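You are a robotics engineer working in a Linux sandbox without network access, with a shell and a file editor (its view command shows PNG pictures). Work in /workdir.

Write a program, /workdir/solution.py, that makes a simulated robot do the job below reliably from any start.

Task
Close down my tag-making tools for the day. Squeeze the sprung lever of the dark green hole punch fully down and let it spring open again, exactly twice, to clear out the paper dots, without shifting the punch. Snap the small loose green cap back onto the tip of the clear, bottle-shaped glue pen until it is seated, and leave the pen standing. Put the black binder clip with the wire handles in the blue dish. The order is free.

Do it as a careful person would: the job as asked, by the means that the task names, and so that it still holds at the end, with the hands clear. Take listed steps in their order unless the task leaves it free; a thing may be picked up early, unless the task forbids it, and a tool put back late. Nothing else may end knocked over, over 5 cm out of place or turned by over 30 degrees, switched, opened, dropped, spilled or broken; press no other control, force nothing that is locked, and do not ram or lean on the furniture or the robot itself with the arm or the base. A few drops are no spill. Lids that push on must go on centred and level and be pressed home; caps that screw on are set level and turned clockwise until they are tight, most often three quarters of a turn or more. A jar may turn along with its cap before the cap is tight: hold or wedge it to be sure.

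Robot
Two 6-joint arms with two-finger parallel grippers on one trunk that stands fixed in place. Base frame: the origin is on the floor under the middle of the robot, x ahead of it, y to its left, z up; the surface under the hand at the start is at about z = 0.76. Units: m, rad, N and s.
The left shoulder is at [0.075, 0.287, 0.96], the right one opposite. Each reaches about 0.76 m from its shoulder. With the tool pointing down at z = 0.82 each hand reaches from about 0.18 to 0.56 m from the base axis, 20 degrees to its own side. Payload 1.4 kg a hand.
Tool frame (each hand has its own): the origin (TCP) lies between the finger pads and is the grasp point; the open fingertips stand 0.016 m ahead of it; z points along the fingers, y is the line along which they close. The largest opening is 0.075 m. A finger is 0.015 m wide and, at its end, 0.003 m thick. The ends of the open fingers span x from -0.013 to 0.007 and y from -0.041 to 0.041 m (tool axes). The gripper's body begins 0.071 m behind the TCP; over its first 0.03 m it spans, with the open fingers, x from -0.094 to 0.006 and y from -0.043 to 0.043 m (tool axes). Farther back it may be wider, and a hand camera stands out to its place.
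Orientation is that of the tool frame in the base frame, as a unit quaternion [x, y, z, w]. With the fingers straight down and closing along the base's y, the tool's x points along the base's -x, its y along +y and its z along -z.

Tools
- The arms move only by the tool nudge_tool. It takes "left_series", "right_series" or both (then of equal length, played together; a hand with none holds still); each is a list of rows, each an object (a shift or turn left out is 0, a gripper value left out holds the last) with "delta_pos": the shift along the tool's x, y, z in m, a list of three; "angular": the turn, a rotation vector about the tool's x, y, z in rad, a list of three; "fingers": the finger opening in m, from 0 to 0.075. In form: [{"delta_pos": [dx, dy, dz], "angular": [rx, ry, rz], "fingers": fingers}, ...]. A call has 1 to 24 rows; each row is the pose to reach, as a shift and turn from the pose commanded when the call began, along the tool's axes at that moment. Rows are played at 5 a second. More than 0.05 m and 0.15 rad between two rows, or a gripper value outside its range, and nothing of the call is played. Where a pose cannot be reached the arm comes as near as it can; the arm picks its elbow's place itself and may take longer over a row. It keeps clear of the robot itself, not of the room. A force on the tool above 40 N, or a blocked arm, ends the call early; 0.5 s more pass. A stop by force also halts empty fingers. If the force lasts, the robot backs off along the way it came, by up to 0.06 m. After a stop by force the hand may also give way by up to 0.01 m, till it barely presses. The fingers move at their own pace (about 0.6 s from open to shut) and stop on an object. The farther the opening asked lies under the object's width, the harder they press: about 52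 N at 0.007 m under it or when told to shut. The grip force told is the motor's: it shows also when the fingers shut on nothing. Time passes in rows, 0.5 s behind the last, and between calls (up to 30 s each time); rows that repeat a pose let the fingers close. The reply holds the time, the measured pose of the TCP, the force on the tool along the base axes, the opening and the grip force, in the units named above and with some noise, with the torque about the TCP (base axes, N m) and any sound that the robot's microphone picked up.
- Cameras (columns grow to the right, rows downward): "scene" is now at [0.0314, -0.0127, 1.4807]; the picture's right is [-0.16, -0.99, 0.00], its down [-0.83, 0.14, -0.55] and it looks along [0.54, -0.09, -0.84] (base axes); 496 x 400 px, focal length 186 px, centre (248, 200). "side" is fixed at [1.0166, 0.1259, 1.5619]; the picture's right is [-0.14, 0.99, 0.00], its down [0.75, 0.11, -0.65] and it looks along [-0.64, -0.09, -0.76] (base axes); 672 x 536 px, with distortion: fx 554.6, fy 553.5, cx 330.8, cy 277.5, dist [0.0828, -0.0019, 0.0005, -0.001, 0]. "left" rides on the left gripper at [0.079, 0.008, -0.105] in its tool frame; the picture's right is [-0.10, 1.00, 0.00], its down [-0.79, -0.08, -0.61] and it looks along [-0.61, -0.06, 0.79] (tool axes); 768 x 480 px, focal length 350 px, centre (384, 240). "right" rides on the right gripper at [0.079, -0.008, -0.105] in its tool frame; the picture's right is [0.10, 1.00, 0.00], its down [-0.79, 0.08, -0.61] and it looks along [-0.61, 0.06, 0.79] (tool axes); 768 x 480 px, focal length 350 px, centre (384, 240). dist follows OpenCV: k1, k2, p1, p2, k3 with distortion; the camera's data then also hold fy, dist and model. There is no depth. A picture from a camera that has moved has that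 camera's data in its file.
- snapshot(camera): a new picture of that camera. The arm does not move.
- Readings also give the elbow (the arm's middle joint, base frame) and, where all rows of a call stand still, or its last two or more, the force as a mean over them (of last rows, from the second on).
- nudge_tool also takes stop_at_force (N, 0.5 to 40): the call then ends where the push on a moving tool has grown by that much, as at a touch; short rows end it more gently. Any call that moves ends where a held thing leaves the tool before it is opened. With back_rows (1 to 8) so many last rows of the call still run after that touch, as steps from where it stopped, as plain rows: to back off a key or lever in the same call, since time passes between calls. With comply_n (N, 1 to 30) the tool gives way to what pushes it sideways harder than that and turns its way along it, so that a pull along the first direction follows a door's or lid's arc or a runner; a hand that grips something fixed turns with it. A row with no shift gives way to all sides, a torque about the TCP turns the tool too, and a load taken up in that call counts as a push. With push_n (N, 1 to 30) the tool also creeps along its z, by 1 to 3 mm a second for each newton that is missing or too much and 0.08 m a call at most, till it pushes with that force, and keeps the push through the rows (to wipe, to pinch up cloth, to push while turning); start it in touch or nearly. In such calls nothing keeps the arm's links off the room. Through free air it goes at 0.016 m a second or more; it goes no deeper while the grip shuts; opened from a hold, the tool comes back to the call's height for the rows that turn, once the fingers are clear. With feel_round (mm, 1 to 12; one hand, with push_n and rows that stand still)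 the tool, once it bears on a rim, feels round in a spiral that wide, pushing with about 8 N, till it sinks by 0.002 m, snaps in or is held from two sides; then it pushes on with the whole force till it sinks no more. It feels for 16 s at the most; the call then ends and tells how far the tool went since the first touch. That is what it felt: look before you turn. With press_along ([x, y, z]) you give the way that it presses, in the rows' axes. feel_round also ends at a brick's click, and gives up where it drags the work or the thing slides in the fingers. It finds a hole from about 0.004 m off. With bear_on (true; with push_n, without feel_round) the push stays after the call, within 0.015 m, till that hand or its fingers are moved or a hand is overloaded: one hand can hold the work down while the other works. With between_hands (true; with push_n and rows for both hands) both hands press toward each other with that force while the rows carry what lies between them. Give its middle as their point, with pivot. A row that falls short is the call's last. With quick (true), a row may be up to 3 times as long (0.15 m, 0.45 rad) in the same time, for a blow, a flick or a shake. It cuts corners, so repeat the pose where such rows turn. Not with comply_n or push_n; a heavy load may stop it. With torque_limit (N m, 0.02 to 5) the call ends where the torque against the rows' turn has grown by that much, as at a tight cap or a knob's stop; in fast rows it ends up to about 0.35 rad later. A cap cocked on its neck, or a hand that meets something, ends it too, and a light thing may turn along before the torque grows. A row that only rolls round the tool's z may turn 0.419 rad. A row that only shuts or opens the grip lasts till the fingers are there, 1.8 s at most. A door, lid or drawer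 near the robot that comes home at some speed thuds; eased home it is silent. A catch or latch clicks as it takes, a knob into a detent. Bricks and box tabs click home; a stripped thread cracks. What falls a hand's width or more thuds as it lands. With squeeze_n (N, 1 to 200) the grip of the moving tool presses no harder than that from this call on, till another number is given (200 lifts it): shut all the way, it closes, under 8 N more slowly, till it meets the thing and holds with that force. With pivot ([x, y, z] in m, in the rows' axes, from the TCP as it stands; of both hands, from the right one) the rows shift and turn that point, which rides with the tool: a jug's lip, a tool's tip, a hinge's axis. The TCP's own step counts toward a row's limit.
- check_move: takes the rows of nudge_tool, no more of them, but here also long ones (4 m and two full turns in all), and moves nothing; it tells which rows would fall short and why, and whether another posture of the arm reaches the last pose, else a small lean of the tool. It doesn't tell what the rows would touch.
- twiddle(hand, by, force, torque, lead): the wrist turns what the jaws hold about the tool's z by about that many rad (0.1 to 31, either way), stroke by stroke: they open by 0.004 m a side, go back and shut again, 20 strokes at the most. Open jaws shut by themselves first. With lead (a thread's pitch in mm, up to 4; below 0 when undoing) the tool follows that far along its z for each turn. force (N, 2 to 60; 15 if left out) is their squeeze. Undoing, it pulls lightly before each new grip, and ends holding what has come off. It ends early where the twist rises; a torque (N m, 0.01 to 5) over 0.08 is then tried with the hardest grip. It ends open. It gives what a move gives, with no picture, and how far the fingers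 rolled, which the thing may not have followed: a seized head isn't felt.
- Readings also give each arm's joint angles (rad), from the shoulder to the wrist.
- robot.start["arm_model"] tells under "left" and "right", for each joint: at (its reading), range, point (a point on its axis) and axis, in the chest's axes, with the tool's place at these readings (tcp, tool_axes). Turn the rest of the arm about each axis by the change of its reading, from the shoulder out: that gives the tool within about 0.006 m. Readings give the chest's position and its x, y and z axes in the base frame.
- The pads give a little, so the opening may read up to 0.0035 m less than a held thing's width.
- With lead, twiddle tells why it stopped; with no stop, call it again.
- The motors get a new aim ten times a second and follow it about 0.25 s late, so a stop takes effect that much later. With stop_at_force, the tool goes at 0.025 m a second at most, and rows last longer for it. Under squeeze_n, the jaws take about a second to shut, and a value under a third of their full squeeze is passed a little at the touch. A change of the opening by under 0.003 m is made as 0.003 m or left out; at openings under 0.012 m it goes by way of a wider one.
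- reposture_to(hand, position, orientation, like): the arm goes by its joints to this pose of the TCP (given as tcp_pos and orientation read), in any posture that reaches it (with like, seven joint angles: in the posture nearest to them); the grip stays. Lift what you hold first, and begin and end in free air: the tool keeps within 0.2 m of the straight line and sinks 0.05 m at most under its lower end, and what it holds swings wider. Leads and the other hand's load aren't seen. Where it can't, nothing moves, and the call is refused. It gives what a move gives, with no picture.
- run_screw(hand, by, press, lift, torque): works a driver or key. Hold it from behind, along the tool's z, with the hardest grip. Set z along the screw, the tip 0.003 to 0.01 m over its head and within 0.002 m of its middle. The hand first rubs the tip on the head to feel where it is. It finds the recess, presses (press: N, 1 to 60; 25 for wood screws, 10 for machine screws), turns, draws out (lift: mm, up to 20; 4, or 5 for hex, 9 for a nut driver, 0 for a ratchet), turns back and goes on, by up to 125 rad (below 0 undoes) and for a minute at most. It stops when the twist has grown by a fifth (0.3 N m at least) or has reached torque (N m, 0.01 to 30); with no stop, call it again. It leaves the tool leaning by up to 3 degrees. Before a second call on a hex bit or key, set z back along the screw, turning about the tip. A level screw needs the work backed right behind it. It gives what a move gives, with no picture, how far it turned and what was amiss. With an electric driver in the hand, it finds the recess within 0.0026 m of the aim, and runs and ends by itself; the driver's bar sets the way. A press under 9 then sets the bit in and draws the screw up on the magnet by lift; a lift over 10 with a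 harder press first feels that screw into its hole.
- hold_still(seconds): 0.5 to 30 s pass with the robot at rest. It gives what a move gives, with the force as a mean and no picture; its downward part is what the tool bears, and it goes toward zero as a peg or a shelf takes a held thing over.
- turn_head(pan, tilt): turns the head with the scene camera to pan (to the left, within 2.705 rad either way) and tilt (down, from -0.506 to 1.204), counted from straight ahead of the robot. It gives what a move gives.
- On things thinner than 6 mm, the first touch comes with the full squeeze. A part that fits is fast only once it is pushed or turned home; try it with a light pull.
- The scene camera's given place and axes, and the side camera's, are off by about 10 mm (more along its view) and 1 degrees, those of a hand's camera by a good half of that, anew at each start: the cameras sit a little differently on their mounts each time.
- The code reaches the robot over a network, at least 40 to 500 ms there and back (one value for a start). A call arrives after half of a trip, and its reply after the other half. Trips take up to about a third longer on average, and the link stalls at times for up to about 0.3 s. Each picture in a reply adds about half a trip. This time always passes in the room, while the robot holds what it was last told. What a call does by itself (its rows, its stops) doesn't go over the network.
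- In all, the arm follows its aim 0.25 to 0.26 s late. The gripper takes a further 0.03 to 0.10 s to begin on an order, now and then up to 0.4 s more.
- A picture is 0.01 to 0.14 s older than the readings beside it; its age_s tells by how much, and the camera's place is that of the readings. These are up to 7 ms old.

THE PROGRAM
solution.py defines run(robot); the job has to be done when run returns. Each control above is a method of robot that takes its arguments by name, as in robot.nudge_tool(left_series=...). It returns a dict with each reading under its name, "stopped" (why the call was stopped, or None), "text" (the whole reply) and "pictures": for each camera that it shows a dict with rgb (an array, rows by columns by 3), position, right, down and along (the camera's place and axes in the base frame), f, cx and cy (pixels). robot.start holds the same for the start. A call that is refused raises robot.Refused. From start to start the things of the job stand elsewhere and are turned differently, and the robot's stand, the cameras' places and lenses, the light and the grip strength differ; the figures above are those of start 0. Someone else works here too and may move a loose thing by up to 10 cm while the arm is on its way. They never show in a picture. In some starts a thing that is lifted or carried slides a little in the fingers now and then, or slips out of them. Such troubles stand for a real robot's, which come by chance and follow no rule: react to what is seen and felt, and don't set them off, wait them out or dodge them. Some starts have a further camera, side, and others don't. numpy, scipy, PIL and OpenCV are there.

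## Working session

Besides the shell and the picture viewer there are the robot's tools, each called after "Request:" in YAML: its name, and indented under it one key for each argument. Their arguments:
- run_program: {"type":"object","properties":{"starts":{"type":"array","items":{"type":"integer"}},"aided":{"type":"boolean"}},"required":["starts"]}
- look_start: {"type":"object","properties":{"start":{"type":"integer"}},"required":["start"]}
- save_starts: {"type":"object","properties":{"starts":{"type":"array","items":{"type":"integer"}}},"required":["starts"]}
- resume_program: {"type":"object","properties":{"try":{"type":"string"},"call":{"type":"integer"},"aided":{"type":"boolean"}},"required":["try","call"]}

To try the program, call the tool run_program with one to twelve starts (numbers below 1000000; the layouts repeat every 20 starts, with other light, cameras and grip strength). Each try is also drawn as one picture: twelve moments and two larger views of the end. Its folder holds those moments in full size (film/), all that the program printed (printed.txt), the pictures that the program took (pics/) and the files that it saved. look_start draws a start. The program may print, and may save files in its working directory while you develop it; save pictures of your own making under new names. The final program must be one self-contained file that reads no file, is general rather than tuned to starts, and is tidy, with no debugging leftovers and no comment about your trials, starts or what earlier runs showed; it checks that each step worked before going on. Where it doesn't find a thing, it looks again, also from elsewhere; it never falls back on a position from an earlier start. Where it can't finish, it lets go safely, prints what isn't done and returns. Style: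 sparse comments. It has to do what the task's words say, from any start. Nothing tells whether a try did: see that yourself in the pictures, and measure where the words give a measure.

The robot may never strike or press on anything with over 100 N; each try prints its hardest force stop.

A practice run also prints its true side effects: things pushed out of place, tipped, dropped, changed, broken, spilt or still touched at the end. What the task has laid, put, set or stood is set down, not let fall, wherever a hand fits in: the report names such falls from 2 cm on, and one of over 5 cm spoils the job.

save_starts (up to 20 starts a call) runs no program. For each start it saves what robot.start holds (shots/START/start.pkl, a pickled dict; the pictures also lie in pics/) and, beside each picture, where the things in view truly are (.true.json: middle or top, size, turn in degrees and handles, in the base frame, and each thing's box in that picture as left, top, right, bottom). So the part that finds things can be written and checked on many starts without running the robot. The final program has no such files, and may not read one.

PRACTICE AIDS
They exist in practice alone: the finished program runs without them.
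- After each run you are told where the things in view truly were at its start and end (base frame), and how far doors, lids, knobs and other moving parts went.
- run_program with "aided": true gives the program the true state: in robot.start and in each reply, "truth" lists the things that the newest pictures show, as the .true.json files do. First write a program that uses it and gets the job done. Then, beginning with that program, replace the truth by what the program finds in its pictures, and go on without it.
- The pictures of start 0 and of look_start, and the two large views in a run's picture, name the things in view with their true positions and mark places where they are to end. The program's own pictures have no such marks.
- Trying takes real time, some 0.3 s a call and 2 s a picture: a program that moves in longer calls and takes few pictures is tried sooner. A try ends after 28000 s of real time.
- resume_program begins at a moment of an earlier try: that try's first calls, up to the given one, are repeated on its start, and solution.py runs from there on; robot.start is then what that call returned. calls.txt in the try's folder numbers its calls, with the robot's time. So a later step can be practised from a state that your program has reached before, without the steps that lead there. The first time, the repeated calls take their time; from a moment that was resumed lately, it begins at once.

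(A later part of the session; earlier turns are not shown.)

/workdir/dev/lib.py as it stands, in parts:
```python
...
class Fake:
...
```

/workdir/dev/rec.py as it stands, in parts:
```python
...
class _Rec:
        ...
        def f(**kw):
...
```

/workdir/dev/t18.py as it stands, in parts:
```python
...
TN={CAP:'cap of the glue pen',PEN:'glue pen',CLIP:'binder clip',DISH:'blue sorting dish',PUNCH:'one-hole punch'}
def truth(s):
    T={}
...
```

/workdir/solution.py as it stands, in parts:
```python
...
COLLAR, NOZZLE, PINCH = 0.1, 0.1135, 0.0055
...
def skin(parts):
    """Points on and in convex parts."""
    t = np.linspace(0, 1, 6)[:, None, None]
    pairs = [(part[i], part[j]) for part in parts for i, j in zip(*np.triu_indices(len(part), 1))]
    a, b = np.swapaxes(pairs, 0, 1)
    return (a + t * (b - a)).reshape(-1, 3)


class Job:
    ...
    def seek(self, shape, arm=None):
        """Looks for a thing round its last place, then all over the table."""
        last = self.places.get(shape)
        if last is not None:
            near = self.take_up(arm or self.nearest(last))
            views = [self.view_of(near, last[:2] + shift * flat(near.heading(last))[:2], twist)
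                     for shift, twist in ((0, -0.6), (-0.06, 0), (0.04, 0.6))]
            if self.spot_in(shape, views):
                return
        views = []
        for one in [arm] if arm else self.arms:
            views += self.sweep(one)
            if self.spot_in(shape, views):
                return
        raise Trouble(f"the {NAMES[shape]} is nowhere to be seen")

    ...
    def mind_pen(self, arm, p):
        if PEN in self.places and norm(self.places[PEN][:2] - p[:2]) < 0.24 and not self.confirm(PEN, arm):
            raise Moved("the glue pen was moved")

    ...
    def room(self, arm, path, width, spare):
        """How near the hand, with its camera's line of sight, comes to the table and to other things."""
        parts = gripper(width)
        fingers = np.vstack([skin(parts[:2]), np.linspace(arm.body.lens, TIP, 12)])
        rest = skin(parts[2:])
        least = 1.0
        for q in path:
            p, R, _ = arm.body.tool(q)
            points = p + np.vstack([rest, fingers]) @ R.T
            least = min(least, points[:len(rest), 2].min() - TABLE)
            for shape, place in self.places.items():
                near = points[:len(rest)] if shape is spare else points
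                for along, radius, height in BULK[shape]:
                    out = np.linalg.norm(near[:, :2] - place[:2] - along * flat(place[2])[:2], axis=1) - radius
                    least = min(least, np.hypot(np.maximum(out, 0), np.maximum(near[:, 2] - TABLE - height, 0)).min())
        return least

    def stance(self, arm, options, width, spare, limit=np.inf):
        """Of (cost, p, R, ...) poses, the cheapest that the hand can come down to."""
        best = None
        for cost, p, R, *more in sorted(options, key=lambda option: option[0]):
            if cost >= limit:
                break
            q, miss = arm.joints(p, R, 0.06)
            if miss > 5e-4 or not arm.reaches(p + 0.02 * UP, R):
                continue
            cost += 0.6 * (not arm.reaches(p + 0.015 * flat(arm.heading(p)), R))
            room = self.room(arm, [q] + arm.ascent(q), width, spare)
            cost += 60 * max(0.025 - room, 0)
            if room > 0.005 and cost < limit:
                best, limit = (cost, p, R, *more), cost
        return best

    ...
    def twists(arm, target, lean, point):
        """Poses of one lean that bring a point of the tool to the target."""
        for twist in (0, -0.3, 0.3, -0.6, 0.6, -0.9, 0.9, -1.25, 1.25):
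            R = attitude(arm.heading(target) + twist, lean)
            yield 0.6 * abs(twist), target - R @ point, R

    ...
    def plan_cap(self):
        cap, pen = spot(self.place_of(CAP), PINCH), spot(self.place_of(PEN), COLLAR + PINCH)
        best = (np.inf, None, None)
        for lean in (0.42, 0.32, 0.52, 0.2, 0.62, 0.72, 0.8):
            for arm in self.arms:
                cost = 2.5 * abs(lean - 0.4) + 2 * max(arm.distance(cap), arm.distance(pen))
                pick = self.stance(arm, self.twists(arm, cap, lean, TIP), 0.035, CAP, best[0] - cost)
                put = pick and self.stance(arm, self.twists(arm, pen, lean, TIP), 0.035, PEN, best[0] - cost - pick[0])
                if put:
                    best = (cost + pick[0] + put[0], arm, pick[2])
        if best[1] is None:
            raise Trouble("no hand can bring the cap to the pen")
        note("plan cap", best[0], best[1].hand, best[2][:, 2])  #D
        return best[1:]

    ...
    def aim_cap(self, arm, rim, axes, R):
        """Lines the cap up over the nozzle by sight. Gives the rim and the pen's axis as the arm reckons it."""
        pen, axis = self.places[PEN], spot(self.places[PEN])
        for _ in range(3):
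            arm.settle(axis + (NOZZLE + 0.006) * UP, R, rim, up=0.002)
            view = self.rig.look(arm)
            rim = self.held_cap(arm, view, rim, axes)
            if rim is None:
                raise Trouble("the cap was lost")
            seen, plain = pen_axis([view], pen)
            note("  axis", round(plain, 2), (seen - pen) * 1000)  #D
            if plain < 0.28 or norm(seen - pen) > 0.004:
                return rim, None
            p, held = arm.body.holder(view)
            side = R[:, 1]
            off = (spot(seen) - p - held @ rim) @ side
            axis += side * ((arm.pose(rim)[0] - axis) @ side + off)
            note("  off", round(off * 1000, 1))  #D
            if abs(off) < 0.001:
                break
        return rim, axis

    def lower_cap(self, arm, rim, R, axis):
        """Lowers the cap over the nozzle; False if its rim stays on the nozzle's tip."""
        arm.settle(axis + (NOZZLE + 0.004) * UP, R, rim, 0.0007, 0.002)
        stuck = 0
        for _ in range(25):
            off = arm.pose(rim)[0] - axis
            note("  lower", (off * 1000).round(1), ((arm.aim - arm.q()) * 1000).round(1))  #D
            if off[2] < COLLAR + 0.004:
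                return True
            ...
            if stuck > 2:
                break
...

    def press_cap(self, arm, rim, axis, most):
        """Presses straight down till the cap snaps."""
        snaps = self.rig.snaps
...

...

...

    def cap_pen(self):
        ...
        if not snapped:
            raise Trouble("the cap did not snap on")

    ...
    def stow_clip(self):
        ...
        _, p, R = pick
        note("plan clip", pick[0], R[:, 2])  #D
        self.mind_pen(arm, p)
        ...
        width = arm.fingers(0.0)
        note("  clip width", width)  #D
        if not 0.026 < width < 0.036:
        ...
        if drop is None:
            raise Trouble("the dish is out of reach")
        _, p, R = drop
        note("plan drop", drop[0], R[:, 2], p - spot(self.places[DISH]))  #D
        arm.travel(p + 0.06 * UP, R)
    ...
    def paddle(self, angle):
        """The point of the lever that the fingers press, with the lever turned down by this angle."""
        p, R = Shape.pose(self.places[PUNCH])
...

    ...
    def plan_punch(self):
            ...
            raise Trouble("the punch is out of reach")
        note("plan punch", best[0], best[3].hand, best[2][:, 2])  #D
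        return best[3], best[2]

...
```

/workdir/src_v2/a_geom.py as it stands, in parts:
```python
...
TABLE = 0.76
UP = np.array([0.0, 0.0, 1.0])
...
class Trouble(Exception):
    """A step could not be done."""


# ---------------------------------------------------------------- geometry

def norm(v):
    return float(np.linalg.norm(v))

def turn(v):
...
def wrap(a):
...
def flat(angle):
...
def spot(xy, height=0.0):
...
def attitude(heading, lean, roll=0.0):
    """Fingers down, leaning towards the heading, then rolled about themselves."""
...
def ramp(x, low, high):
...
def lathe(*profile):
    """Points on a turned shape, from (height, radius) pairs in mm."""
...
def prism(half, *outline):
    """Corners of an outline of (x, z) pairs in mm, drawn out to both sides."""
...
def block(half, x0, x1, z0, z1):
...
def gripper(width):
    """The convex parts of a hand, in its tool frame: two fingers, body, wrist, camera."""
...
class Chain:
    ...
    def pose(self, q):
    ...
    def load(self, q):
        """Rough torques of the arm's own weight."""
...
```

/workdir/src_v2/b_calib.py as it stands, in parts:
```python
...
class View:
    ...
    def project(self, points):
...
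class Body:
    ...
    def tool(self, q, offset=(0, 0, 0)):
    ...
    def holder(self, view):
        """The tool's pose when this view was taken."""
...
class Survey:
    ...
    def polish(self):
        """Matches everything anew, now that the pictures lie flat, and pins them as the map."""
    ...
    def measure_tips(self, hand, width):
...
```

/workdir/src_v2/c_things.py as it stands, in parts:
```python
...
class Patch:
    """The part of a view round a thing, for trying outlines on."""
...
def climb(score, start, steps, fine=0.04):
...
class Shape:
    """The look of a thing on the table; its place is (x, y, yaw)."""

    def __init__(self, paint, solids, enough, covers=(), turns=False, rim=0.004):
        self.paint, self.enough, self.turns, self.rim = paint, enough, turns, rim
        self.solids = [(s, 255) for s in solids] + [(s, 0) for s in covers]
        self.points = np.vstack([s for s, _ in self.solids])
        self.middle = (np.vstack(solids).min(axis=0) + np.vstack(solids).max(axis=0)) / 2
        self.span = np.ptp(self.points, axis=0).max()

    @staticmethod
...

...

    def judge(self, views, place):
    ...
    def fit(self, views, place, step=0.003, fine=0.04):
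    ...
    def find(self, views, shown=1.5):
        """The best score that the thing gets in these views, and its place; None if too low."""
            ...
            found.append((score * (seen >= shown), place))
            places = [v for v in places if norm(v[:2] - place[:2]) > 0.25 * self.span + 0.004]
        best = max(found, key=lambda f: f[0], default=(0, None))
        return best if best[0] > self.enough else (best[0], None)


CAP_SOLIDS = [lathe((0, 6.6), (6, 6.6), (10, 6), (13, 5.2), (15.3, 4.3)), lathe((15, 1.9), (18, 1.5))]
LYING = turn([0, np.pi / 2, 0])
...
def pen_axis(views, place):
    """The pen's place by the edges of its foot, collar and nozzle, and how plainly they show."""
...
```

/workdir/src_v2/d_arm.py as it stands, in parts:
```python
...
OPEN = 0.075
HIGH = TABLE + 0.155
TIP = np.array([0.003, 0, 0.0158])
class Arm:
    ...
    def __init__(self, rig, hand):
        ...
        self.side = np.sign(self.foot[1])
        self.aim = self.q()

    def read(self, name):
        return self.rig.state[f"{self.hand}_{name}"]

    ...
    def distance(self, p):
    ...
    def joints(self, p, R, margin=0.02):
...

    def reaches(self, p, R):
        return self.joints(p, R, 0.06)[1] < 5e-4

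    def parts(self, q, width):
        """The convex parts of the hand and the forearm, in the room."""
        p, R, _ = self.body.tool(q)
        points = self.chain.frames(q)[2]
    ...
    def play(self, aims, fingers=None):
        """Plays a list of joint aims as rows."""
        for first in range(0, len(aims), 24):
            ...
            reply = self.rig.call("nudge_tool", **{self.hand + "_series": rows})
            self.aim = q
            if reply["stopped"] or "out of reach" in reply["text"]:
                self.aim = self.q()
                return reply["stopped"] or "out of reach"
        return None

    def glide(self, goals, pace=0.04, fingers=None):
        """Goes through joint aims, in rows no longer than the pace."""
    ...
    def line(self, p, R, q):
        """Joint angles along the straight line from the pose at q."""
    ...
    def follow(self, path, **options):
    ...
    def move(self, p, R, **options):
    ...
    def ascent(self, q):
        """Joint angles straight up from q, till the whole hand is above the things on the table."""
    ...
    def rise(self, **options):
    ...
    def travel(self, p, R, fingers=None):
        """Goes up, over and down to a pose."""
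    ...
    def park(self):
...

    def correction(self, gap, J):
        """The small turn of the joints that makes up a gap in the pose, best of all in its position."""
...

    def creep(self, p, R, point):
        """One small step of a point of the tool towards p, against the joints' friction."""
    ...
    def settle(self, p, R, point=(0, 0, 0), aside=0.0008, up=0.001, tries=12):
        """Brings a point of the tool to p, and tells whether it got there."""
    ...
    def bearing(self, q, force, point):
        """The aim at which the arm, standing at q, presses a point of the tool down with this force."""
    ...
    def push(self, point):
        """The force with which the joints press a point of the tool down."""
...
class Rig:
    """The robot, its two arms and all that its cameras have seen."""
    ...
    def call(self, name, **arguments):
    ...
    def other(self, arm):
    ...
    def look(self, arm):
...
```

View /workdir/v/a.png

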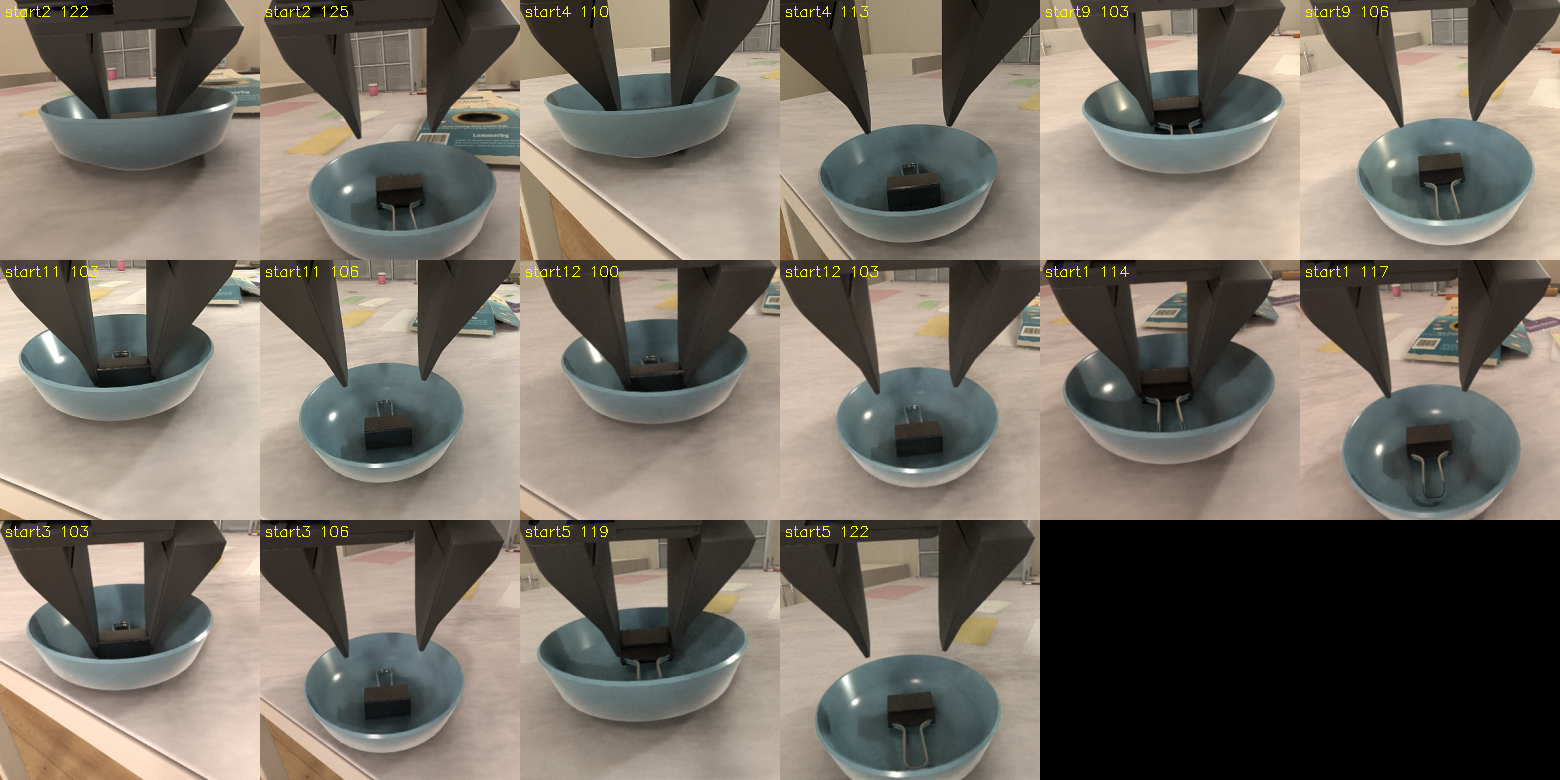

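```bash
cd /workdir && python3 - <<'E'
p='src/a_geom.py';s=open(p).read()
s=s.replace('''    """A step could not be done."""
''','''    """A step could not be done."""


class Again(Trouble):
    """A thing is not where it was taken to be, and the step has to begin anew."""
''')
open(p,'w').write(s)

p='src/c_things.py';s=open(p).read()
s=s.replace('''    """The look of a thing on the table; its place is (x, y, yaw)."""

    def __init__(self, paint, solids, enough, covers=(), turns=False, rim=0.004, detail=None):
        self.paint, self.enough, self.turns, self.rim, self.detail = paint, enough, turns, rim, detail
''','''    """The look of a thing on the table; its place is (x, y, yaw).

    Its bulk is a list of upright cylinders: how far along the thing, radius, height.
    """

    def __init__(self, name, paint, solids, enough, bulk, covers=(), turns=False, rim=0.004, detail=None):
        self.name, self.paint, self.enough, self.bulk = name, paint, enough, bulk
        self.turns, self.rim, self.detail = turns, rim, detail
''')
s=s.replace('''        """The thing's place in these views, or None."""''','''        """The best score that the thing gets in these views, and its place; None if that is too low."""''')
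s=s.replace("len(fits) < 4","len(fits) < 5").replace("> 0.25 * self.span + 0.004]","> 0.5 * self.span + 0.004]")
s=s.replace("score += 0.3 * np.clip(self.detail(views, place) / max(seen, 1) - 0.5, -0.5, 0.5)","score -= 0.3 * ramp(-self.detail(views, place) / max(seen, 1), -1, 0)")
s=s.replace('''            note("    cand", round(score, 2), round(seen, 1), round(self.judge(views, place)[0], 2), place)  #D
''','')
s=s.replace("        return best[1]\n","        return best\n")
i=s.index('CAP_SOLIDS =')
s=s[:i]+'''COLLAR, NOZZLE = 0.1, 0.1135
CAP_SOLIDS = [lathe((0, 6.6), (6, 6.6), (10, 6), (13, 5.2), (15.3, 4.3)), lathe((15, 1.9), (18, 1.5))]
CAP = Shape("cap", "green", CAP_SOLIDS, 0.6, [(0, 0.008, 0.02)])
LYING_CAP = Shape("cap", "green", [(s - 0.008 * UP) @ turn([0, -np.pi / 2, 0]) + 0.0064 * UP for s in CAP_SOLIDS],
                  0.6, [(0, 0.012, 0.014)], turns=True)
CAP_ON_PEN = Shape("cap", "green", [s + COLLAR * UP for s in CAP_SOLIDS], 0.6, [])
PEN = Shape("glue pen", "pale", [lathe((20, 11.5), (35, 14.5), (55, 16), (75, 15), (90, 12.3), (99.5, 10.8))],
            0.4, [(0, 0.022, 0.122)], rim=0.008)
PUNCH = Shape("hole punch", "green",
              [block(24.5, -48.5, 48.5, 3, 13), block(17, -38, -10, 13, 41),
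               prism(14, (-40, 34), (-40, 37), (13, 51), (13, 48))],
              0.6, [(-0.028, 0.033, 0.043), (0, 0.028, 0.053), (0.033, 0.03, 0.065)],
              covers=[prism(17.5, (12.5, 50), (12.5, 51.5), (55.5, 63.5), (55.5, 62))], turns=True, rim=0.008)
CLIP = Shape("binder clip", "black", [prism(15.7, (-10, 0), (-2, 0), (10.5, 5.5), (7, 13.5), (-9, 16))],
             0.58, [(0, 0.02, 0.018), (0.028, 0.014, 0.012)], turns=True, detail=wire_strength)
DISH = Shape("blue dish", "blue", [lathe((12, 41), (22, 49), (33, 55))], 0.6, [(0, 0.056, 0.034)], rim=0.01)
SHAPES = (CAP, LYING_CAP, CAP_ON_PEN, PEN, PUNCH, CLIP, DISH)


'''
open(p,'w').write(s)

p='src/d_arm.py';s=open(p).read()
s=s.replace('''        self.aim = self.q()

    def read''','''        self.aim = self.q()
        self.held, self.cargo = 0.0, np.zeros((0, 3))

    def read''')
s=s.replace('''    def reaches(self, p, R):
        return self.joints(p, R, 0.06)[1] < 5e-4
''','''    def reaches(self, p, R):
        lens, lean = p + R @ self.body.lens, R[:, 2] @ flat(self.heading(p))
        if self.distance(p) < 0.2 + 0.1 * lean or (lens[0] < 0.195 and abs(lens[1]) < 0.22 and lens[2] < 0.97):
            return False
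        return self.joints(p, R, 0.06)[1] < 5e-4
''')
s=s.replace('''            self.aim = q
            if reply["stopped"] or "out of reach" in reply["text"]:
                self.aim = self.q()
                return reply["stopped"] or "out of reach"
        return None
''','''            stopped = reply["stopped"] or "out of reach" in reply["text"]
            if stopped and self.held:
                self.rig.call("hold_still", seconds=1.0)
            self.aim = self.q() if stopped else q
            if self.read("width") < 0.4 * self.held:
                self.held, self.cargo = 0.0, np.zeros((0, 3))
                raise Again("it slipped out of the fingers")
            if stopped:
                return True
        return False
''')
s=s.replace('''        """Plays a list of joint aims as rows."""''','''        """Plays a list of joint aims as rows, and tells whether they were stopped."""''')
s=s.replace('''    def correction(self''','''    def release(self, width):
        self.held, self.cargo = 0.0, np.zeros((0, 3))
        self.fingers(width)

    def correction(self''')
open(p,'w').write(s)
E
cat > src/e_job.py <<'E'
# ---------------------------------------------------------------- the job

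# Where a hand looks from: heading towards the other arm, radius, height, lean, twist.
SWEEP = [(0.75, 0.27, 0.23, 0.0, 0.0), (1.0, 0.33, 0.2, 0.15, -0.45), (0.95, 0.46, 0.19, 0.45, 0.1),
         (0.6, 0.47, 0.19, 0.5, 0.5), (0.5, 0.36, 0.21, 0.15, 0.55), (0.3, 0.38, 0.22, 0.3, -0.1),
         (0.25, 0.5, 0.19, 0.5, -0.3), (-0.1, 0.47, 0.2, 0.4, 0.3)]
TWISTS = (0, -0.3, 0.3, -0.6, 0.6, -0.9, 0.9, -1.25, 1.25)
PINCH = 0.0055
TRAVEL = np.radians(22)


def skin(parts):
    """Points on and in convex parts."""
    t = np.linspace(0, 1, 6)[:, None, None]
    pairs = [(part[i], part[j]) for part in parts for i, j in zip(*np.triu_indices(len(part), 1))]
    a, b = np.swapaxes(pairs, 0, 1)
    return (a + t * (b - a)).reshape(-1, 3)


def lean_of(R):
    return np.arctan2(-R[2, 0], -R[2, 2])


class Job:
    def __init__(self, robot):
        self.rig = Rig(robot)
        self.arms = list(self.rig.arms.values())
        self.places, self.last = {}, {}
        self.carried, self.strokes = None, 0

    # ------------------------------------------------------------ looking

    def sweep(self, arm):
        self.take_up(arm)
        views = []
        for inward, radius, height, lean, twist in SWEEP:
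            heading = -arm.side * inward
            R = attitude(heading - arm.side * twist, lean)
            arm.travel(spot(arm.foot + radius * flat(heading), height), R, None if arm.held else OPEN)
            views.append(self.rig.look(arm))
        return views

    def survey(self):
        survey = self.rig.survey
        for arm in self.arms:
            self.sweep(arm)
            survey.measure_tips(arm.hand, arm.read("width"))
        survey.polish()
        for view in survey.views:
            self.rig.mask(view)
        note("links", [v.links for v in survey.views], [b.tips is not None for b in survey.bodies.values()])  #D
        for thing in (CAP, PEN, PUNCH, CLIP, DISH):
            self.spot_in(thing, survey.views)

    def forget(self, thing):
        self.places = {shape: place for shape, place in self.places.items() if shape.name != thing.name}

    def spot_in(self, thing, views):
        """Finds a thing in these views, however it lies."""
        self.forget(thing)
        found = [(*shape.find(views), shape) for shape in SHAPES if shape.name == thing.name]
        score, place, shape = max(found, key=lambda f: f[0] * (f[1] is not None))
        note("find", thing.name, SHAPES.index(shape), [round(f[0], 2) for f in found], place)  #D
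        if place is None:
            return False
        self.places[shape] = self.last[thing.name] = pen_axis(views, place)[0] if shape is PEN else place
        return True

    def view_of(self, arm, place, height=0.0, twist=0.0):
        """A picture of a place, from above everything."""
        heading = arm.heading(place)
        target = spot(arm.foot + np.clip(arm.distance(place), 0.26, 0.85) * flat(heading), height)
        for turned in heading + twist * np.array([1, 0.5, 0]):
            for slant, back in ((0.6, 0.3), (0.75, 0.33), (0.9, 0.38), (1.05, 0.46), (0.42, 0.3), (0.2, 0.3)):
                R = attitude(turned, slant - 0.37)
                p = target - (back - height) * (flat(turned) * np.sin(slant) - UP * np.cos(slant)) - R @ arm.body.lens
                p[2] = max(p[2], HIGH + 0.018)
                if arm.reaches(p, R):
                    self.take_up(arm).travel(p, R, None if arm.held else OPEN)
                    return self.rig.look(arm)
        raise Trouble("a place is out of the hand's sight")

    def handiest(self, place):
        """The arm to look at a place with: the one that is at work, if it holds something."""
        return min(self.arms, key=lambda arm: abs(arm.distance(place) - 0.45) - bool(arm.held))

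    def take_up(self, arm):
        self.rig.other(arm).park()
        return arm

    def seek(self, thing):
        """Looks for a thing round its last place, then all over the table."""
        last = self.last.get(thing.name, np.array([0.45, 0, 0]))
        arm = self.handiest(last)
        views = [self.view_of(arm, last + shift * flat(arm.heading(last)), twist=twist)
                 for shift, twist in ((0, -0.6), (-0.06, 0), (0.04, 0.6))]
        for further in ([arm] if arm.held else [arm, self.rig.other(arm)]) + [None]:
            if self.spot_in(thing, views):
                return
            if further:
                views += self.sweep(further)
        raise Trouble(f"the {thing.name} is nowhere to be seen")

    def shape_of(self, thing):
        """The shape that a thing has as it lies now."""
        if not any(shape.name == thing.name for shape in self.places):
            self.seek(thing)
        return next(shape for shape in self.places if shape.name == thing.name)

    def place_of(self, thing):
        shape = self.shape_of(thing)
        return self.places[shape]

    def still_there(self, shape, view):
        last = self.places[shape]
        place = shape.fit([view], last)
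        score, seen = shape.judge([view], place)
        note("  check", shape.name, round(score, 2), round(seen, 2), ((place - last) * 1000).round(1))  #D
        return (seen > 0.1 and score > 0.8 * shape.enough and abs(place[2] - last[2]) < 0.25
                and norm(place[:2] - last[:2]) < 0.005 + 0.03 * shape.span)

    def expect(self, shape, arm):
        """A picture that shows a thing in its place; if it doesn't, the thing is sought."""
        view = self.rig.look(arm)
        if not self.still_there(shape, view):
            self.seek(shape)
            raise Again(f"the {shape.name} was not in its place")
        return view

    def confirm(self, shape, arm):
        """Checks a thing's place from above, and finds it anew if it is not there."""
        if self.still_there(shape, self.view_of(arm, self.places[shape], shape.middle[2])):
            return True
        self.seek(shape)
        return False

    def mind_pen(self, arm, p):
        if PEN in self.places and norm(self.places[PEN][:2] - p[:2]) < 0.24:
            if not self.still_there(PEN, self.view_of(arm, self.places[PEN])):
                before = self.places[PEN]
                self.seek(PEN)
                if norm(self.places[PEN] - before) > 0.005:
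                    raise Again("the glue pen was moved")
                self.take_up(arm)

    # ------------------------------------------------------------ planning

    def room(self, arm, path, width, spare):
        """How near the hand, with its camera's line of sight, comes to the table and to other things."""
        parts = gripper(width)
        fingers = np.vstack([skin(parts[:2]), np.linspace(arm.body.lens, TIP, 12), arm.cargo])
        rest = skin(parts[2:])
        least = 1.0
        for q in path:
            p, R, _ = arm.body.tool(q)
            points = p + np.vstack([rest, fingers]) @ R.T
            least = min(least, points[:len(rest), 2].min() - TABLE)
            for shape, place in self.places.items():
                near = points[:len(rest)] if shape is spare else points
                for along, radius, height in shape.bulk:
                    out = np.linalg.norm(near[:, :2] - place[:2] - along * flat(place[2])[:2], axis=1) - radius
                    least = min(least, np.hypot(np.maximum(out, 0), np.maximum(near[:, 2] - TABLE - height, 0)).min())
        return least

    def stance(self, arm, options, width, spare, limit=np.inf):
        """Of (cost, p, R, ...) poses, the cheapest that the hand can come down to."""
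        best = None
        for cost, p, R, *more in sorted(options, key=lambda option: option[0]):
            if cost >= limit:
                break
            q, miss = arm.joints(p, R, 0.06)
            if miss > 5e-4 or not arm.reaches(p + 0.02 * UP, R):
                continue
            cost += 0.6 * (not arm.reaches(p + 0.015 * flat(arm.heading(p)), R))
            room = self.room(arm, [q] + arm.ascent(q), width, spare)
            cost += 60 * max(0.025 - room, 0)
            if room > 0.005 and cost < limit:
                best, limit = (cost, p, R, *more), cost
        return best

    @staticmethod
    def twists(arm, target, lean, point, twists=TWISTS):
        """Poses of one lean that bring a point of the tool to the target."""
        for twist in twists:
            R = attitude(arm.heading(target) + twist, lean)
            yield 0.6 * abs(twist), target - R @ point, R

    # ------------------------------------------------------------ taking up and putting back

    def lift(self, arm, shape, cargo):
        """Takes note of what the shut fingers hold, as points in the tool frame, and raises it."""
        p, R = arm.pose()
        arm.held, arm.cargo, self.carried = arm.read("width"), cargo, (arm, shape, p, R)
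        self.forget(shape)
        arm.move(p + 0.03 * UP, R, pace=0.015)

    def set_down(self, arm, p, R):
        """Puts what the hand holds on the table, with the tool above p."""
        p = spot(p, 0.0005 - (arm.cargo @ R[2]).min())
        arm.travel(p + 0.025 * UP, R)
        arm.move(p + 0.004 * UP, R, pace=0.008)
        arm.settle(p, R, aside=0.003, tries=5)
        self.last[self.carried[1].name], self.carried = p, None
        arm.release(arm.held + 0.02)
        arm.move(p + 0.03 * UP, R, pace=0.012)
        arm.rise()

    def clear_hands(self):
        """Puts back what is still held; what was lost will be sought under the hand."""
        if self.carried:
            arm, shape, p, R = self.carried
            try:
                if arm.held:
                    self.set_down(arm, p, R)
            finally:
                if self.carried and not arm.held:
                    self.last[shape.name], self.carried = arm.pose(TIP)[0], None

    # ------------------------------------------------------------ the cap

    def plan_cap(self, cap, spare):
        pen = spot(self.places[PEN], COLLAR + PINCH)
        best = (np.inf, None, None)
        for lean in (0.42, 0.32, 0.52, 0.2, 0.62, 0.72, 0.8):
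            for arm in self.arms:
                cost = 2.5 * abs(lean - 0.4) + 2 * max(arm.distance(cap), arm.distance(pen))
                pick = self.stance(arm, self.twists(arm, cap, lean, TIP), 0.035, spare, best[0] - cost)
                put = pick and self.stance(arm, self.twists(arm, pen, lean, TIP), 0.035, PEN, best[0] - cost - pick[0])
                if put:
                    best = (cost + pick[0] + put[0], arm, pick[2])
        if best[1] is None:
            raise Trouble("no hand can bring the cap to the pen")
        note("plan cap", best[0], best[1].hand, best[2][:, 2])  #D
        return best[1:]

    def close_in(self, arm, shape, R, height):
        """Comes down over the cap, looking at it again and again, and shuts the fingers on it."""
        self.take_up(arm)
        self.mind_pen(arm, self.places[shape])
        arm.travel(spot(self.places[shape], height + 0.07) - R @ TIP, R, 0.035)
        views = []
        for above in (0.07, 0.025, 0.004):
            arm.move(spot(self.places[shape], height + above) - R @ TIP, R, pace=0.012)
            views.append(self.expect(shape, arm))
            self.places[shape] = shape.fit(views, self.places[shape])
        arm.settle(spot(self.places[shape], height), R, TIP)
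        if not 0.007 < arm.fingers(0.0) < 0.017:
            self.miss(arm, shape, 0.035)

    def miss(self, arm, shape, width):
        arm.fingers(width)
        arm.rise(pace=0.015)
        self.forget(shape)
        raise Again(f"the fingers missed the {shape.name}")

    def held_cap(self, arm, view, rim, axes):
        """Where the cap's rim is in the tool frame; None if it doesn't show as it should."""
        p, R = arm.body.holder(view)
        patch = Patch(view, CAP, p + R @ rim, R @ axes)
        across = np.cross([0, 1, 0], rim - arm.body.lens)
        steps = np.c_[[0, 1, 0], across / norm(across)]
        shift = climb(lambda v: patch.score(p + R @ (rim + steps @ v), R @ axes)[0], np.zeros(2), np.full(2, 0.002))
        rim = rim + steps @ shift
        score = patch.score(p + R @ rim, R @ axes)[0]
        note("  held", round(score, 2), (shift * 1000).round(1), arm.read("width"))  #D
        note("  RIM", (p + R @ rim).round(4), arm.pose(rim)[0].round(4), R[:, 2], self.places.get(CAP), self.places.get(PEN))  #D
        return rim if score > 0.5 else None

    def pick_cap(self, shape):
        base = shape.points[:, 2].min()
        arm, R = self.plan_cap(spot(self.places[shape], base + PINCH), PEN if shape is CAP_ON_PEN else CAP)
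        self.close_in(arm, shape, R, base + PINCH)
        p, R = arm.pose()
        rim = self.held_cap(arm, self.rig.look(arm), R.T @ (spot(self.places[shape], base) - p) * [1, 0, 1], R.T)
        if rim is None:
            self.miss(arm, shape, 0.035)
        self.rig.snaps = 0
        self.lift(arm, shape, rim + CAP.points @ R)
        return arm, rim, R.T

    def aim_cap(self, arm, rim, axes, R):
        """Lines the cap up over the nozzle by sight. Gives the rim and the pen's axis as the arm reckons it."""
        pen, axis, first = self.places[PEN], spot(self.places[PEN]), rim
        for _ in range(3):
            arm.settle(axis + (NOZZLE + 0.006) * UP, R, rim, up=0.002)
            view = self.rig.look(arm)
            rim = self.held_cap(arm, view, rim, axes)
            if rim is not None:
                arm.cargo = rim + CAP.points @ axes.T
            if rim is None or norm(rim - first) > 0.004:
                raise Again("the cap slid in the fingers")
            seen, plain = pen_axis([view], pen)
            note("  axis", round(plain, 2), (seen - pen) * 1000)  #D
            if plain < 0.28 or norm(seen - pen) > 0.004:
                return rim, None
            p, held = arm.body.holder(view)
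            side = R[:, 1]
            off = (spot(seen) - p - held @ rim) @ side
            axis += side * ((arm.pose(rim)[0] - axis) @ side + off)
            note("  off", round(off * 1000, 1))  #D
            if abs(off) < 0.001:
                break
        return rim, axis

    def lower_cap(self, arm, rim, R, axis):
        """Lowers the cap over the nozzle; False if its rim stays on the nozzle's tip."""
        arm.settle(axis + (NOZZLE + 0.004) * UP, R, rim, 0.0007, 0.002)
        stuck = 0
        for _ in range(25):
            off = arm.pose(rim)[0] - axis
            note("  lower", (off * 1000).round(1), ((arm.aim - arm.q()) * 1000).round(1))  #D
            if off[2] < COLLAR + 0.004:
                return True
            stuck = stuck + 1 if (arm.aim - arm.q())[1] > 0.03 else 0
            if stuck > 2:
                break
            waiting = off[2] > NOZZLE + 0.002 and norm(off[:2]) > 0.0013
            arm.creep(axis + (off[2] - 0.003 * (not waiting)) * UP, R, rim)
        return off[2] < NOZZLE - 0.005

    def press_cap(self, arm, rim, axis):
        """Presses straight down till the cap snaps."""
        q0, lead, trim = arm.q(), 0.5 * (arm.aim - arm.q()), np.zeros(6)
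        J = arm.body.tool(q0, rim)[2]
        q0 = q0 + arm.correction(np.r_[axis + COLLAR * UP - arm.pose(rim)[0], 0, 0, 0], J)

        def lean_on(force):
            arm.glide([arm.bearing(q0, force, rim) + lead + trim])
            off = arm.pose(rim)[0] - axis
            note("  press", round(force, 1), (off * 1000).round(1), arm.read("force"), round(arm.push(rim), 1), ((arm.q() - q0) * 1000).round(1))  #D
            trim[:] += 0.6 * arm.correction(np.r_[-off[:2], 0, 0, 0, 0], J)
            return norm(off[:2]) < 0.007 and off[2] > COLLAR - 0.004 - 0.0003 * force

        force, steady = 0.0, True
        while steady and not self.rig.snaps and force < 19:
            force += 1.5
            steady = lean_on(force)
        if self.rig.snaps:
            force += 2
            lean_on(force)
        for easing in np.linspace(force, 0, int(force / 3) + 2)[1:] if steady else [0]:
            lean_on(easing)

    def seat_cap(self, arm, rim, axes):
        """One try at bringing the held cap onto the pen."""
        pen = self.places[PEN]
        put = self.stance(arm, self.twists(arm, spot(pen, COLLAR), lean_of(axes.T), rim), 0.035, PEN)
        if put is None:
            raise Again("this hand cannot bring the cap to the pen")
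        R = put[2]
        arm.travel(spot(pen, 0.145) - R @ rim, R)
        arm.move(spot(pen, 0.122) - R @ rim, R, pace=0.012)
        rim, axis = self.aim_cap(arm, rim, axes, R)
        if axis is None:
            return self.seek(PEN)
        for out in (0, -0.0025, 0.0025, -0.005, 0.005):
            shifted = axis + out * np.cross(R[:, 1], UP)
            lowered = self.lower_cap(arm, rim, R, shifted)
            if lowered:
                self.press_cap(arm, rim, shifted)
            if self.rig.snaps:
                return None
            note("NOSNAP" if lowered else "BLOCKED", out)  #D
            arm.move(shifted + (NOZZLE + 0.008) * UP - R @ rim, R, pace=0.008)
            if lowered:
                break
        return self.seek(PEN)

    def cap_pen(self):
        self.place_of(PEN)
        shape = self.shape_of(CAP)
        if shape is LYING_CAP:
            return self.stand_cap()
        arm, rim, axes = self.pick_cap(shape)
        for _ in range(3):
            self.seat_cap(arm, rim, axes)
            if self.rig.snaps:
                self.places[CAP_ON_PEN] = self.last[CAP.name] = self.places[PEN]
                self.carried = None
                arm.release(0.04)
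                p, R = arm.pose()
                arm.move(p + 0.04 * UP, R, pace=0.012)
                return arm.rise()
        raise Again("the cap did not snap on")

    def stand_cap(self):
        raise Trouble("the cap lies on its side")

    def pen_capped(self):
        if self.rig.snaps and CAP_ON_PEN in self.places:
            self.confirm(CAP_ON_PEN, self.handiest(self.places[CAP_ON_PEN]))
            return CAP_ON_PEN in self.places
        return False

    # ------------------------------------------------------------ the clip

    def plan_clip(self, arm, needed):
        """How to take the clip by its two ends, if it is to be put down with at least the needed lean."""
        clip = self.places[CLIP]
        target, options = spot(clip, 0.006) - 0.001 * flat(clip[2]), []
        for heading in clip[2] + np.array([0, np.pi]):
            for skew in (0, -0.15, 0.15, -0.3, 0.3, -0.45, 0.45):
                for lean in (0.45, 0.35, 0.2, 0.05, -0.15, -0.35, 0.55, 0.65, 0.75):
                    R = attitude(heading + skew, lean)
                    twist = abs(wrap(heading + skew - arm.heading(clip)))
                    cost = 2 * abs(skew) + 6 * skew ** 2 + abs(lean - 0.45) + max(needed - lean, 0) + 0.2 * twist
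                    options.append((cost, target - R @ TIP, R))
        return self.stance(arm, options, 0.055, CLIP)

    def plan_drop(self, arm, middle, lean):
        """A pose that holds the clip, whose middle is given in the tool frame, on the dish's floor."""
        dish, options = spot(self.places[DISH]), []
        for short in (0, 0.008, 0.016):
            for new in np.clip(lean + np.arange(-1, 9) * 0.15, -0.2, 0.82):
                for cost, p, R in self.twists(arm, dish - short * flat(arm.heading(dish)), new, middle):
                    points = p + arm.cargo @ R.T - dish
                    out = np.linalg.norm(points[:, :2], axis=1)
                    floor = np.interp(out, (0.022, 0.036, 0.046, 0.054), (0.004, 0.01, 0.021, 0.033))
                    options.append((cost + 1.5 * abs(new - lean) + 40 * short, p + UP * np.max(floor - points[:, 2]), R))
        return self.stance(arm, options, 0.045, DISH)

    def pick_clip(self, arm, p, R):
        """Takes up the clip, and gives its middle in the tool frame."""
        self.take_up(arm)
        self.mind_pen(arm, p)
        arm.travel(p + 0.07 * UP, R, 0.055)
        for above in (0.07, 0.025):
            arm.move(p + above * UP, R)
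            self.expect(CLIP, arm)
        arm.settle(p + 0.025 * UP, R, aside=0.002, up=0.005)
        arm.move(p + 0.003 * UP, R, pace=0.01)
        arm.settle(p, R, aside=0.0015, up=0.0015)
        width = arm.fingers(0.0)
        note("  clip width", width)  #D
        if not 0.026 < width < 0.04:
            self.miss(arm, CLIP, 0.055)
        (p, R), clip = arm.pose(), self.places[CLIP]
        body = R.T @ (spot(clip) - p) * [1, 0, 1]
        heading = np.arctan2(-R[0, 1], R[1, 1])
        axes = R.T @ turn(UP * (heading + np.pi * (np.cos(heading - clip[2]) < 0)))
        self.lift(arm, CLIP, body + np.vstack([CLIP.points, block(6, 12, 42, 7, 9)]) @ axes.T)
        return body + axes @ (0.008, 0, 0)

    def carry(self, arm, p, R):
        """Carries low over the table where the way is clear, else high."""
        here, facing = arm.pose()
        path = arm.line(np.r_[here[:2], max(here[2], p[2])], facing, arm.q())
        path += arm.line(p, R, path[-1])
        heights = [arm.body.tool(q)[0][2] for q in path]
        if min(heights[2:] or heights) > p[2] - 0.002 and self.room(arm, path[1:], arm.held, DISH) > 0.025:
            note("  low")  #D
            if arm.follow(path, pace=0.025):
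                raise Trouble(f"the {arm.hand} arm was stopped on its way")
        else:
            arm.travel(p, R)

    def stow_clip(self):
        dish, _ = self.place_of(DISH), self.place_of(CLIP)
        arm = min(self.arms, key=lambda arm: arm.distance(dish))
        pick = self.plan_clip(arm, np.interp(arm.distance(dish), (0.47, 0.66), (0, 0.8)))
        if pick is None:
            raise Trouble("no hand can get at the clip")
        note("plan clip", pick[0], pick[2][:, 2])  #D
        middle = self.pick_clip(arm, *pick[1:])
        for _ in range(3):
            drop = self.plan_drop(arm, middle, lean_of(pick[2]))
            if drop is None:
                raise Trouble("the dish is out of reach")
            _, p, R = drop
            note("plan drop", drop[0], R[:, 2], p - spot(self.places[DISH]))  #D
            self.carry(arm, p + 0.044 * UP, R)
            if self.still_there(DISH, self.rig.look(arm)):
                arm.settle(p + 0.04 * UP, R, aside=0.004, up=0.006, tries=3)
                arm.move(p + 0.004 * UP, R, pace=0.012)
                arm.settle(p, R, aside=0.003, up=0.002, tries=3)
                note("  clip width", arm.read("width"))  #D
                if self.still_there(DISH, self.rig.look(arm)):
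                    self.last[CLIP.name], self.carried = self.places[DISH], None
                    arm.release(0.045)
                    arm.move(p + 0.05 * UP, R, pace=0.015)
                    return arm.rise()
            self.seek(DISH)
        raise Trouble("the dish is not where it was seen")

    def clip_stowed(self):
        dish = self.place_of(DISH)
        if CLIP in self.places:
            return norm(self.places[CLIP][:2] - dish[:2]) < 0.035
        arm = self.handiest(dish)
        view = self.view_of(arm, dish)
        if not self.still_there(DISH, view):
            self.seek(DISH)
            dish = self.places[DISH]
            view = self.view_of(self.handiest(dish), dish)
        inside, outline = (cv2.convexHull(np.round(view.project(spot(dish) + points)).astype(np.int32))
                           for points in (lathe((33, 52)), CLIP.points))
        mask = cv2.fillConvexPoly(np.zeros_like(view.clear), inside, 255) & view.clear
        black = np.sum(view.paints["black"][mask > 0] > 127) / cv2.contourArea(outline)
        note("  black in dish", round(black, 2))  #D
        return black > 0.35

    # ------------------------------------------------------------ the punch

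    def paddle(self, angle):
        """The point of the lever that the fingers press, with the lever turned down by this angle."""
        p, R = Shape.pose(self.places[PUNCH])
        return p + R @ ([-0.036, 0, 0.034] + turn([0, angle, 0]) @ [0.076, 0, 0.026])

    def lever_angle(self, arm):
        p, R = Shape.pose(self.places[PUNCH])
        x, _, z = R.T @ (arm.pose(TIP)[0] - p) - [-0.036, 0, 0.034]
        return np.arctan2(0.026, 0.076) - np.arctan2(z, x)

    def plan_punch(self):
        self.place_of(PUNCH)
        target, best = self.paddle(TRAVEL), None
        for arm in sorted(self.arms, key=lambda arm: arm.distance(target)):
            options = [(cost + 2 * abs(lean - 0.3) + 3 * arm.distance(target), p, R, arm)
                       for lean in (0.3, 0.15, 0.45, 0.6) for cost, p, R in self.twists(arm, target, lean, TIP)]
            best = self.stance(arm, options, 0.03, PUNCH, best[0] if best else np.inf) or best
        if best is None:
            raise Trouble("no hand can get at the punch")
        note("plan punch", best[0], best[3].hand, best[2][:, 2])  #D
        return best[3], best[2]

    def stroke(self, arm, R):
        """Presses the lever to its stop and lets it up again; gives how far it went."""
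        def aim(angle, force):
            return arm.bearing(arm.body.joints(self.paddle(angle) - R @ TIP, R, arm.q())[0], force, TIP)

        arm.fingers(0.0)
        arm.settle(self.paddle(0) + 0.003 * UP, R, TIP, 0.0012, 0.002)
        angle, force, stopped = 0.0, 0.0, False
        for _ in range(24):
            ahead = np.clip(TRAVEL + 0.02 - angle, 0, 0.035)
            stopped = arm.glide([aim(angle + ahead, force + (2.5 if force < 24 else 1.5))])
            if stopped:
                break
            angle, force = self.lever_angle(arm), arm.push(TIP)
            note("  lever", np.degrees(angle).round(1), round(force, 1), arm.read("force"), ((arm.pose(TIP)[0] - self.paddle(angle)) * 1000).round(1))  #D
            deep = angle > TRAVEL + 0.02
            if force > (30 if deep else 33) or arm.read("force")[2] > 35 or (angle > 0.5 * TRAVEL and force < 6):
                break
        shares = [] if stopped else [0.8, 0.6, 0.4, 0.2, 0]
        arm.glide([aim(share * min(angle, TRAVEL), share * 0.75 * force) for share in shares] + [aim(-0.05, 0)], 0.012)
        arm.move(self.paddle(0) + 0.02 * UP - R @ TIP, R, pace=0.012)
        return angle if force > 15 else 0.0

    def work_punch(self):
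        arm, R = self.plan_punch()
        self.take_up(arm)
        self.mind_pen(arm, self.places[PUNCH])
        arm.travel(self.paddle(0) + 0.06 * UP - R @ TIP, R, 0.05)
        self.expect(PUNCH, arm)
        arm.move(self.paddle(0) + 0.016 * UP - R @ TIP, R, pace=0.012)
        while self.strokes < 2:
            self.expect(PUNCH, arm)
            angle = self.stroke(arm, R)
            if angle < 0.6 * TRAVEL:
                self.forget(PUNCH)
                raise Again("the fingers missed the lever")
            self.strokes += 1
            self.short |= angle < TRAVEL - 0.06
            arm.fingers(0.05)
        self.expect(PUNCH, arm)
        arm.rise()

    def punched(self):
        return self.strokes == 2

    def attempt(self, step, done):
        """Works at a step till it is seen to be done; gives what is amiss if it is not."""
        amiss = "it did not work out"
        for tries_left in range(6, -1, -1):
            try:
                self.clear_hands()
                if done():
                    return None
                if tries_left:
                    step()
            except Again as trouble:
                note("AGAIN", trouble)  #D
                amiss = str(trouble)
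            except Trouble as trouble:
                note("TROUBLE", trouble)  #D
                return str(trouble)
        return amiss


def run(robot):
    job = Job(robot)
    job.short = False
    steps = {"capping the glue pen": (job.cap_pen, job.pen_capped),
             "putting the clip in the dish": (job.stow_clip, job.clip_stowed),
             "working the punch twice": (job.work_punch, job.punched)}
    job.survey()
    for _ in range(2):
        amiss = {name: job.attempt(*step) for name, step in steps.items()}
    job.clear_hands()
    for arm in job.arms:
        arm.park()
    for name, why in amiss.items():
        if why:
            print(f"Not done: {name} ({why}).")
E
cat > dev/t21.py <<'E'
from t18 import *
import sys
note=lambda *a:None
import lib;lib.note=note
def job_for(s):
    st=pickle.load(open(f'shots/{s}/start.pkl','rb'));j=Job(Fake(st));T={**truth(s%20+20),**truth(s)}
    for sh,n in TN.items():
        t=T[n];yaw=np.radians(t['yaw']+90) if sh.turns else 0
        j.places[sh]=np.r_[np.array(t['centre'][:2])-0.0152*flat(yaw)[:2]*(sh is CLIP),yaw]
    return j
def desc(arm,p,R): return f"{arm.hand[0].upper()} lean {lean_of(R):.2f} tw {wrap(np.arctan2(-R[0,1],R[1,1])-arm.heading(p)):.2f}"
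def clipplan(j):
    dish=j.places[DISH];arm=min(j.arms,key=lambda a:a.distance(dish))
    pick=j.plan_clip(arm,np.interp(arm.distance(dish),(0.47,0.66),(0,0.8)))
    if not pick: return None,None,arm
    _,p,R=pick;clip=j.places.pop(CLIP)
    body=R.T@(spot(clip)-p)*[1,0,1];h=np.arctan2(-R[0,1],R[1,1]);axes=R.T@turn(UP*(h+np.pi*(np.cos(h-clip[2])<0)))
    arm.cargo=body+np.vstack([CLIP.points,block(6,12,42,7,9)])@axes.T
    drop=j.plan_drop(arm,body+axes@(0.008,0,0),lean_of(R));j.places[CLIP]=clip;arm.cargo=np.zeros((0,3))
    return pick,drop,arm
if __name__=='__main__':
  for s in range(20):
    j=job_for(s);o=[];t=time.time()
    try: arm,R=j.plan_cap(spot(j.places[CAP],PINCH),CAP);o.append('cap '+desc(arm,spot(j.places[CAP]),R))
    except Trouble as e: o.append(str(e))
    del j.places[CAP]
    pick,drop,arm=clipplan(j)
    if pick:
        R=pick[2];sk=wrap(2*(np.arctan2(-R[0,1],R[1,1])-j.places[CLIP][2]))/2
        o.append(f'clip {pick[0]:.2f} {desc(arm,*pick[1:])} sk {sk:.2f} room {j.room(arm,[arm.joints(*pick[1:])[0]],0.055,CLIP):.3f}')
        o.append(f'drop {drop[0]:.2f} {desc(arm,*drop[1:])}' if drop else 'NODROP')
    else: o.append('NOPICK')
    del j.places[CLIP]
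    try: arm,R=j.plan_punch();o.append('punch '+desc(arm,j.paddle(0),R))
    except Trouble as e: o.append(str(e))
    print(s,' | '.join(o),f'{time.time()-t:.1f}s')
E
cd dev && export OMP_NUM_THREADS=1 OPENBLAS_NUM_THREADS=1 && python3 t21.py
```

```text
0 cap L lean 0.42 tw 0.00 | clip 0.40 L lean 0.45 tw -0.27 sk -0.00 room 0.061 | drop 1.19 L lean 0.82 tw 0.00 | punch R lean 0.30 tw -0.01 3.0s
1 cap R lean 0.42 tw 0.00 | clip 1.35 L lean 0.45 tw 0.86 sk 0.00 room 0.005 | drop 0.00 L lean 0.45 tw 0.00 | punch R lean 0.30 tw -0.01 1.9s
2 cap L lean 0.20 tw 0.60 | clip 0.25 L lean 0.45 tw -0.88 sk -0.00 room 0.025 | drop 0.22 L lean 0.60 tw 0.00 | punch R lean 0.30 tw -0.01 5.5s
3 cap L lean 0.72 tw 0.00 | clip 0.20 L lean 0.45 tw 1.03 sk 0.00 room 0.061 | drop 0.00 L lean 0.45 tw 0.00 | punch R lean 0.30 tw -0.02 4.9s
4 cap L lean 0.42 tw 0.00 | clip 0.36 L lean 0.65 tw -0.79 sk -0.00 room 0.039 | drop 0.00 L lean 0.65 tw 0.00 | punch R lean 0.45 tw -0.01 0.7s
5 cap R lean 0.42 tw 0.30 | clip 0.17 L lean 0.45 tw -0.69 sk -0.00 room 0.061 | drop 0.22 L lean 0.60 tw 0.00 | punch R lean 0.30 tw -0.01 0.8s
6 cap L lean 0.20 tw -0.30 | clip 0.49 L lean 0.35 tw 1.03 sk 0.00 room 0.025 | drop 0.45 L lean 0.65 tw 0.00 | punch R lean 0.30 tw -0.02 5.6s
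7 cap L lean 0.72 tw -0.30 | clip 0.33 L lean 0.45 tw 1.00 sk -0.00 room 0.036 | drop 0.45 L lean 0.75 tw 0.00 | punch R lean 0.30 tw -0.01 5.5s
8 cap L lean 0.72 tw 0.00 | clip 0.09 L lean 0.45 tw 0.42 sk 0.00 room 0.058 | drop 0.22 L lean 0.60 tw 0.00 | punch R lean 0.30 tw -0.01 4.4s
9 cap R lean 0.42 tw 0.00 | clip 0.29 L lean 0.65 tw -0.44 sk 0.00 room 0.039 | drop 0.00 L lean 0.65 tw 0.00 | punch R lean 0.30 tw -0.01 0.4s
10 cap R lean 0.72 tw 0.00 | NOPICK | punch R lean 0.30 tw -0.01 8.4s
11 cap L lean 0.72 tw -0.30 | clip 0.52 L lean 0.45 tw -0.24 sk 0.00 room 0.017 | drop 0.00 L lean 0.45 tw 0.00 | punch R lean 0.30 tw -0.01 6.0s
12 cap R lean 0.42 tw 0.00 | clip 0.06 L lean 0.45 tw -0.30 sk 0.00 room 0.038 | drop 0.00 L lean 0.45 tw 0.00 | punch R lean 0.60 tw 0.88 1.5s
13 cap R lean 0.42 tw 0.00 | clip 0.20 L lean 0.45 tw 0.33 sk 0.00 room 0.061 | drop 0.22 L lean 0.60 tw 0.00 | punch R lean 0.45 tw 0.29 0.8s
14 cap L lean 0.52 tw 0.00 | clip 0.13 L lean 0.45 tw 0.67 sk 0.00 room 0.061 | drop 0.00 L lean 0.45 tw 0.00 | punch R lean 0.30 tw -0.01 2.4s
15 cap L lean 0.42 tw 0.00 | clip 0.04 L lean 0.45 tw -0.20 sk 0.00 room 0.061 | drop 0.22 L lean 0.60 tw 0.00 | punch R lean 0.45 tw -0.00 0.5s
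16 cap L lean 0.42 tw 0.00 | clip 0.47 L lean 0.55 tw -0.26 sk -0.00 room 0.020 | drop 0.00 L lean 0.55 tw 0.00 | punch R lean 0.30 tw -0.01 0.6s
17 cap L lean 0.42 tw -0.60 | clip 0.68 L lean 0.65 tw 0.24 sk 0.15 room 0.032 | drop 0.00 L lean 0.65 tw 0.00 | punch R lean 0.30 tw -0.01 4.6s
18 cap L lean 0.72 tw -0.90 | clip 0.43 L lean 0.45 tw 1.45 sk 0.00 room 0.060 | drop 0.22 L lean 0.60 tw 0.00 | punch R lean 0.30 tw -0.01 4.0s
19 cap R lean 0.42 tw 0.00 | clip 0.53 L lean 0.45 tw 0.16 sk -0.00 room 0.017 | drop 0.22 L lean 0.60 tw 0.00 | punch R lean 0.30 tw -0.01 0.7s
```

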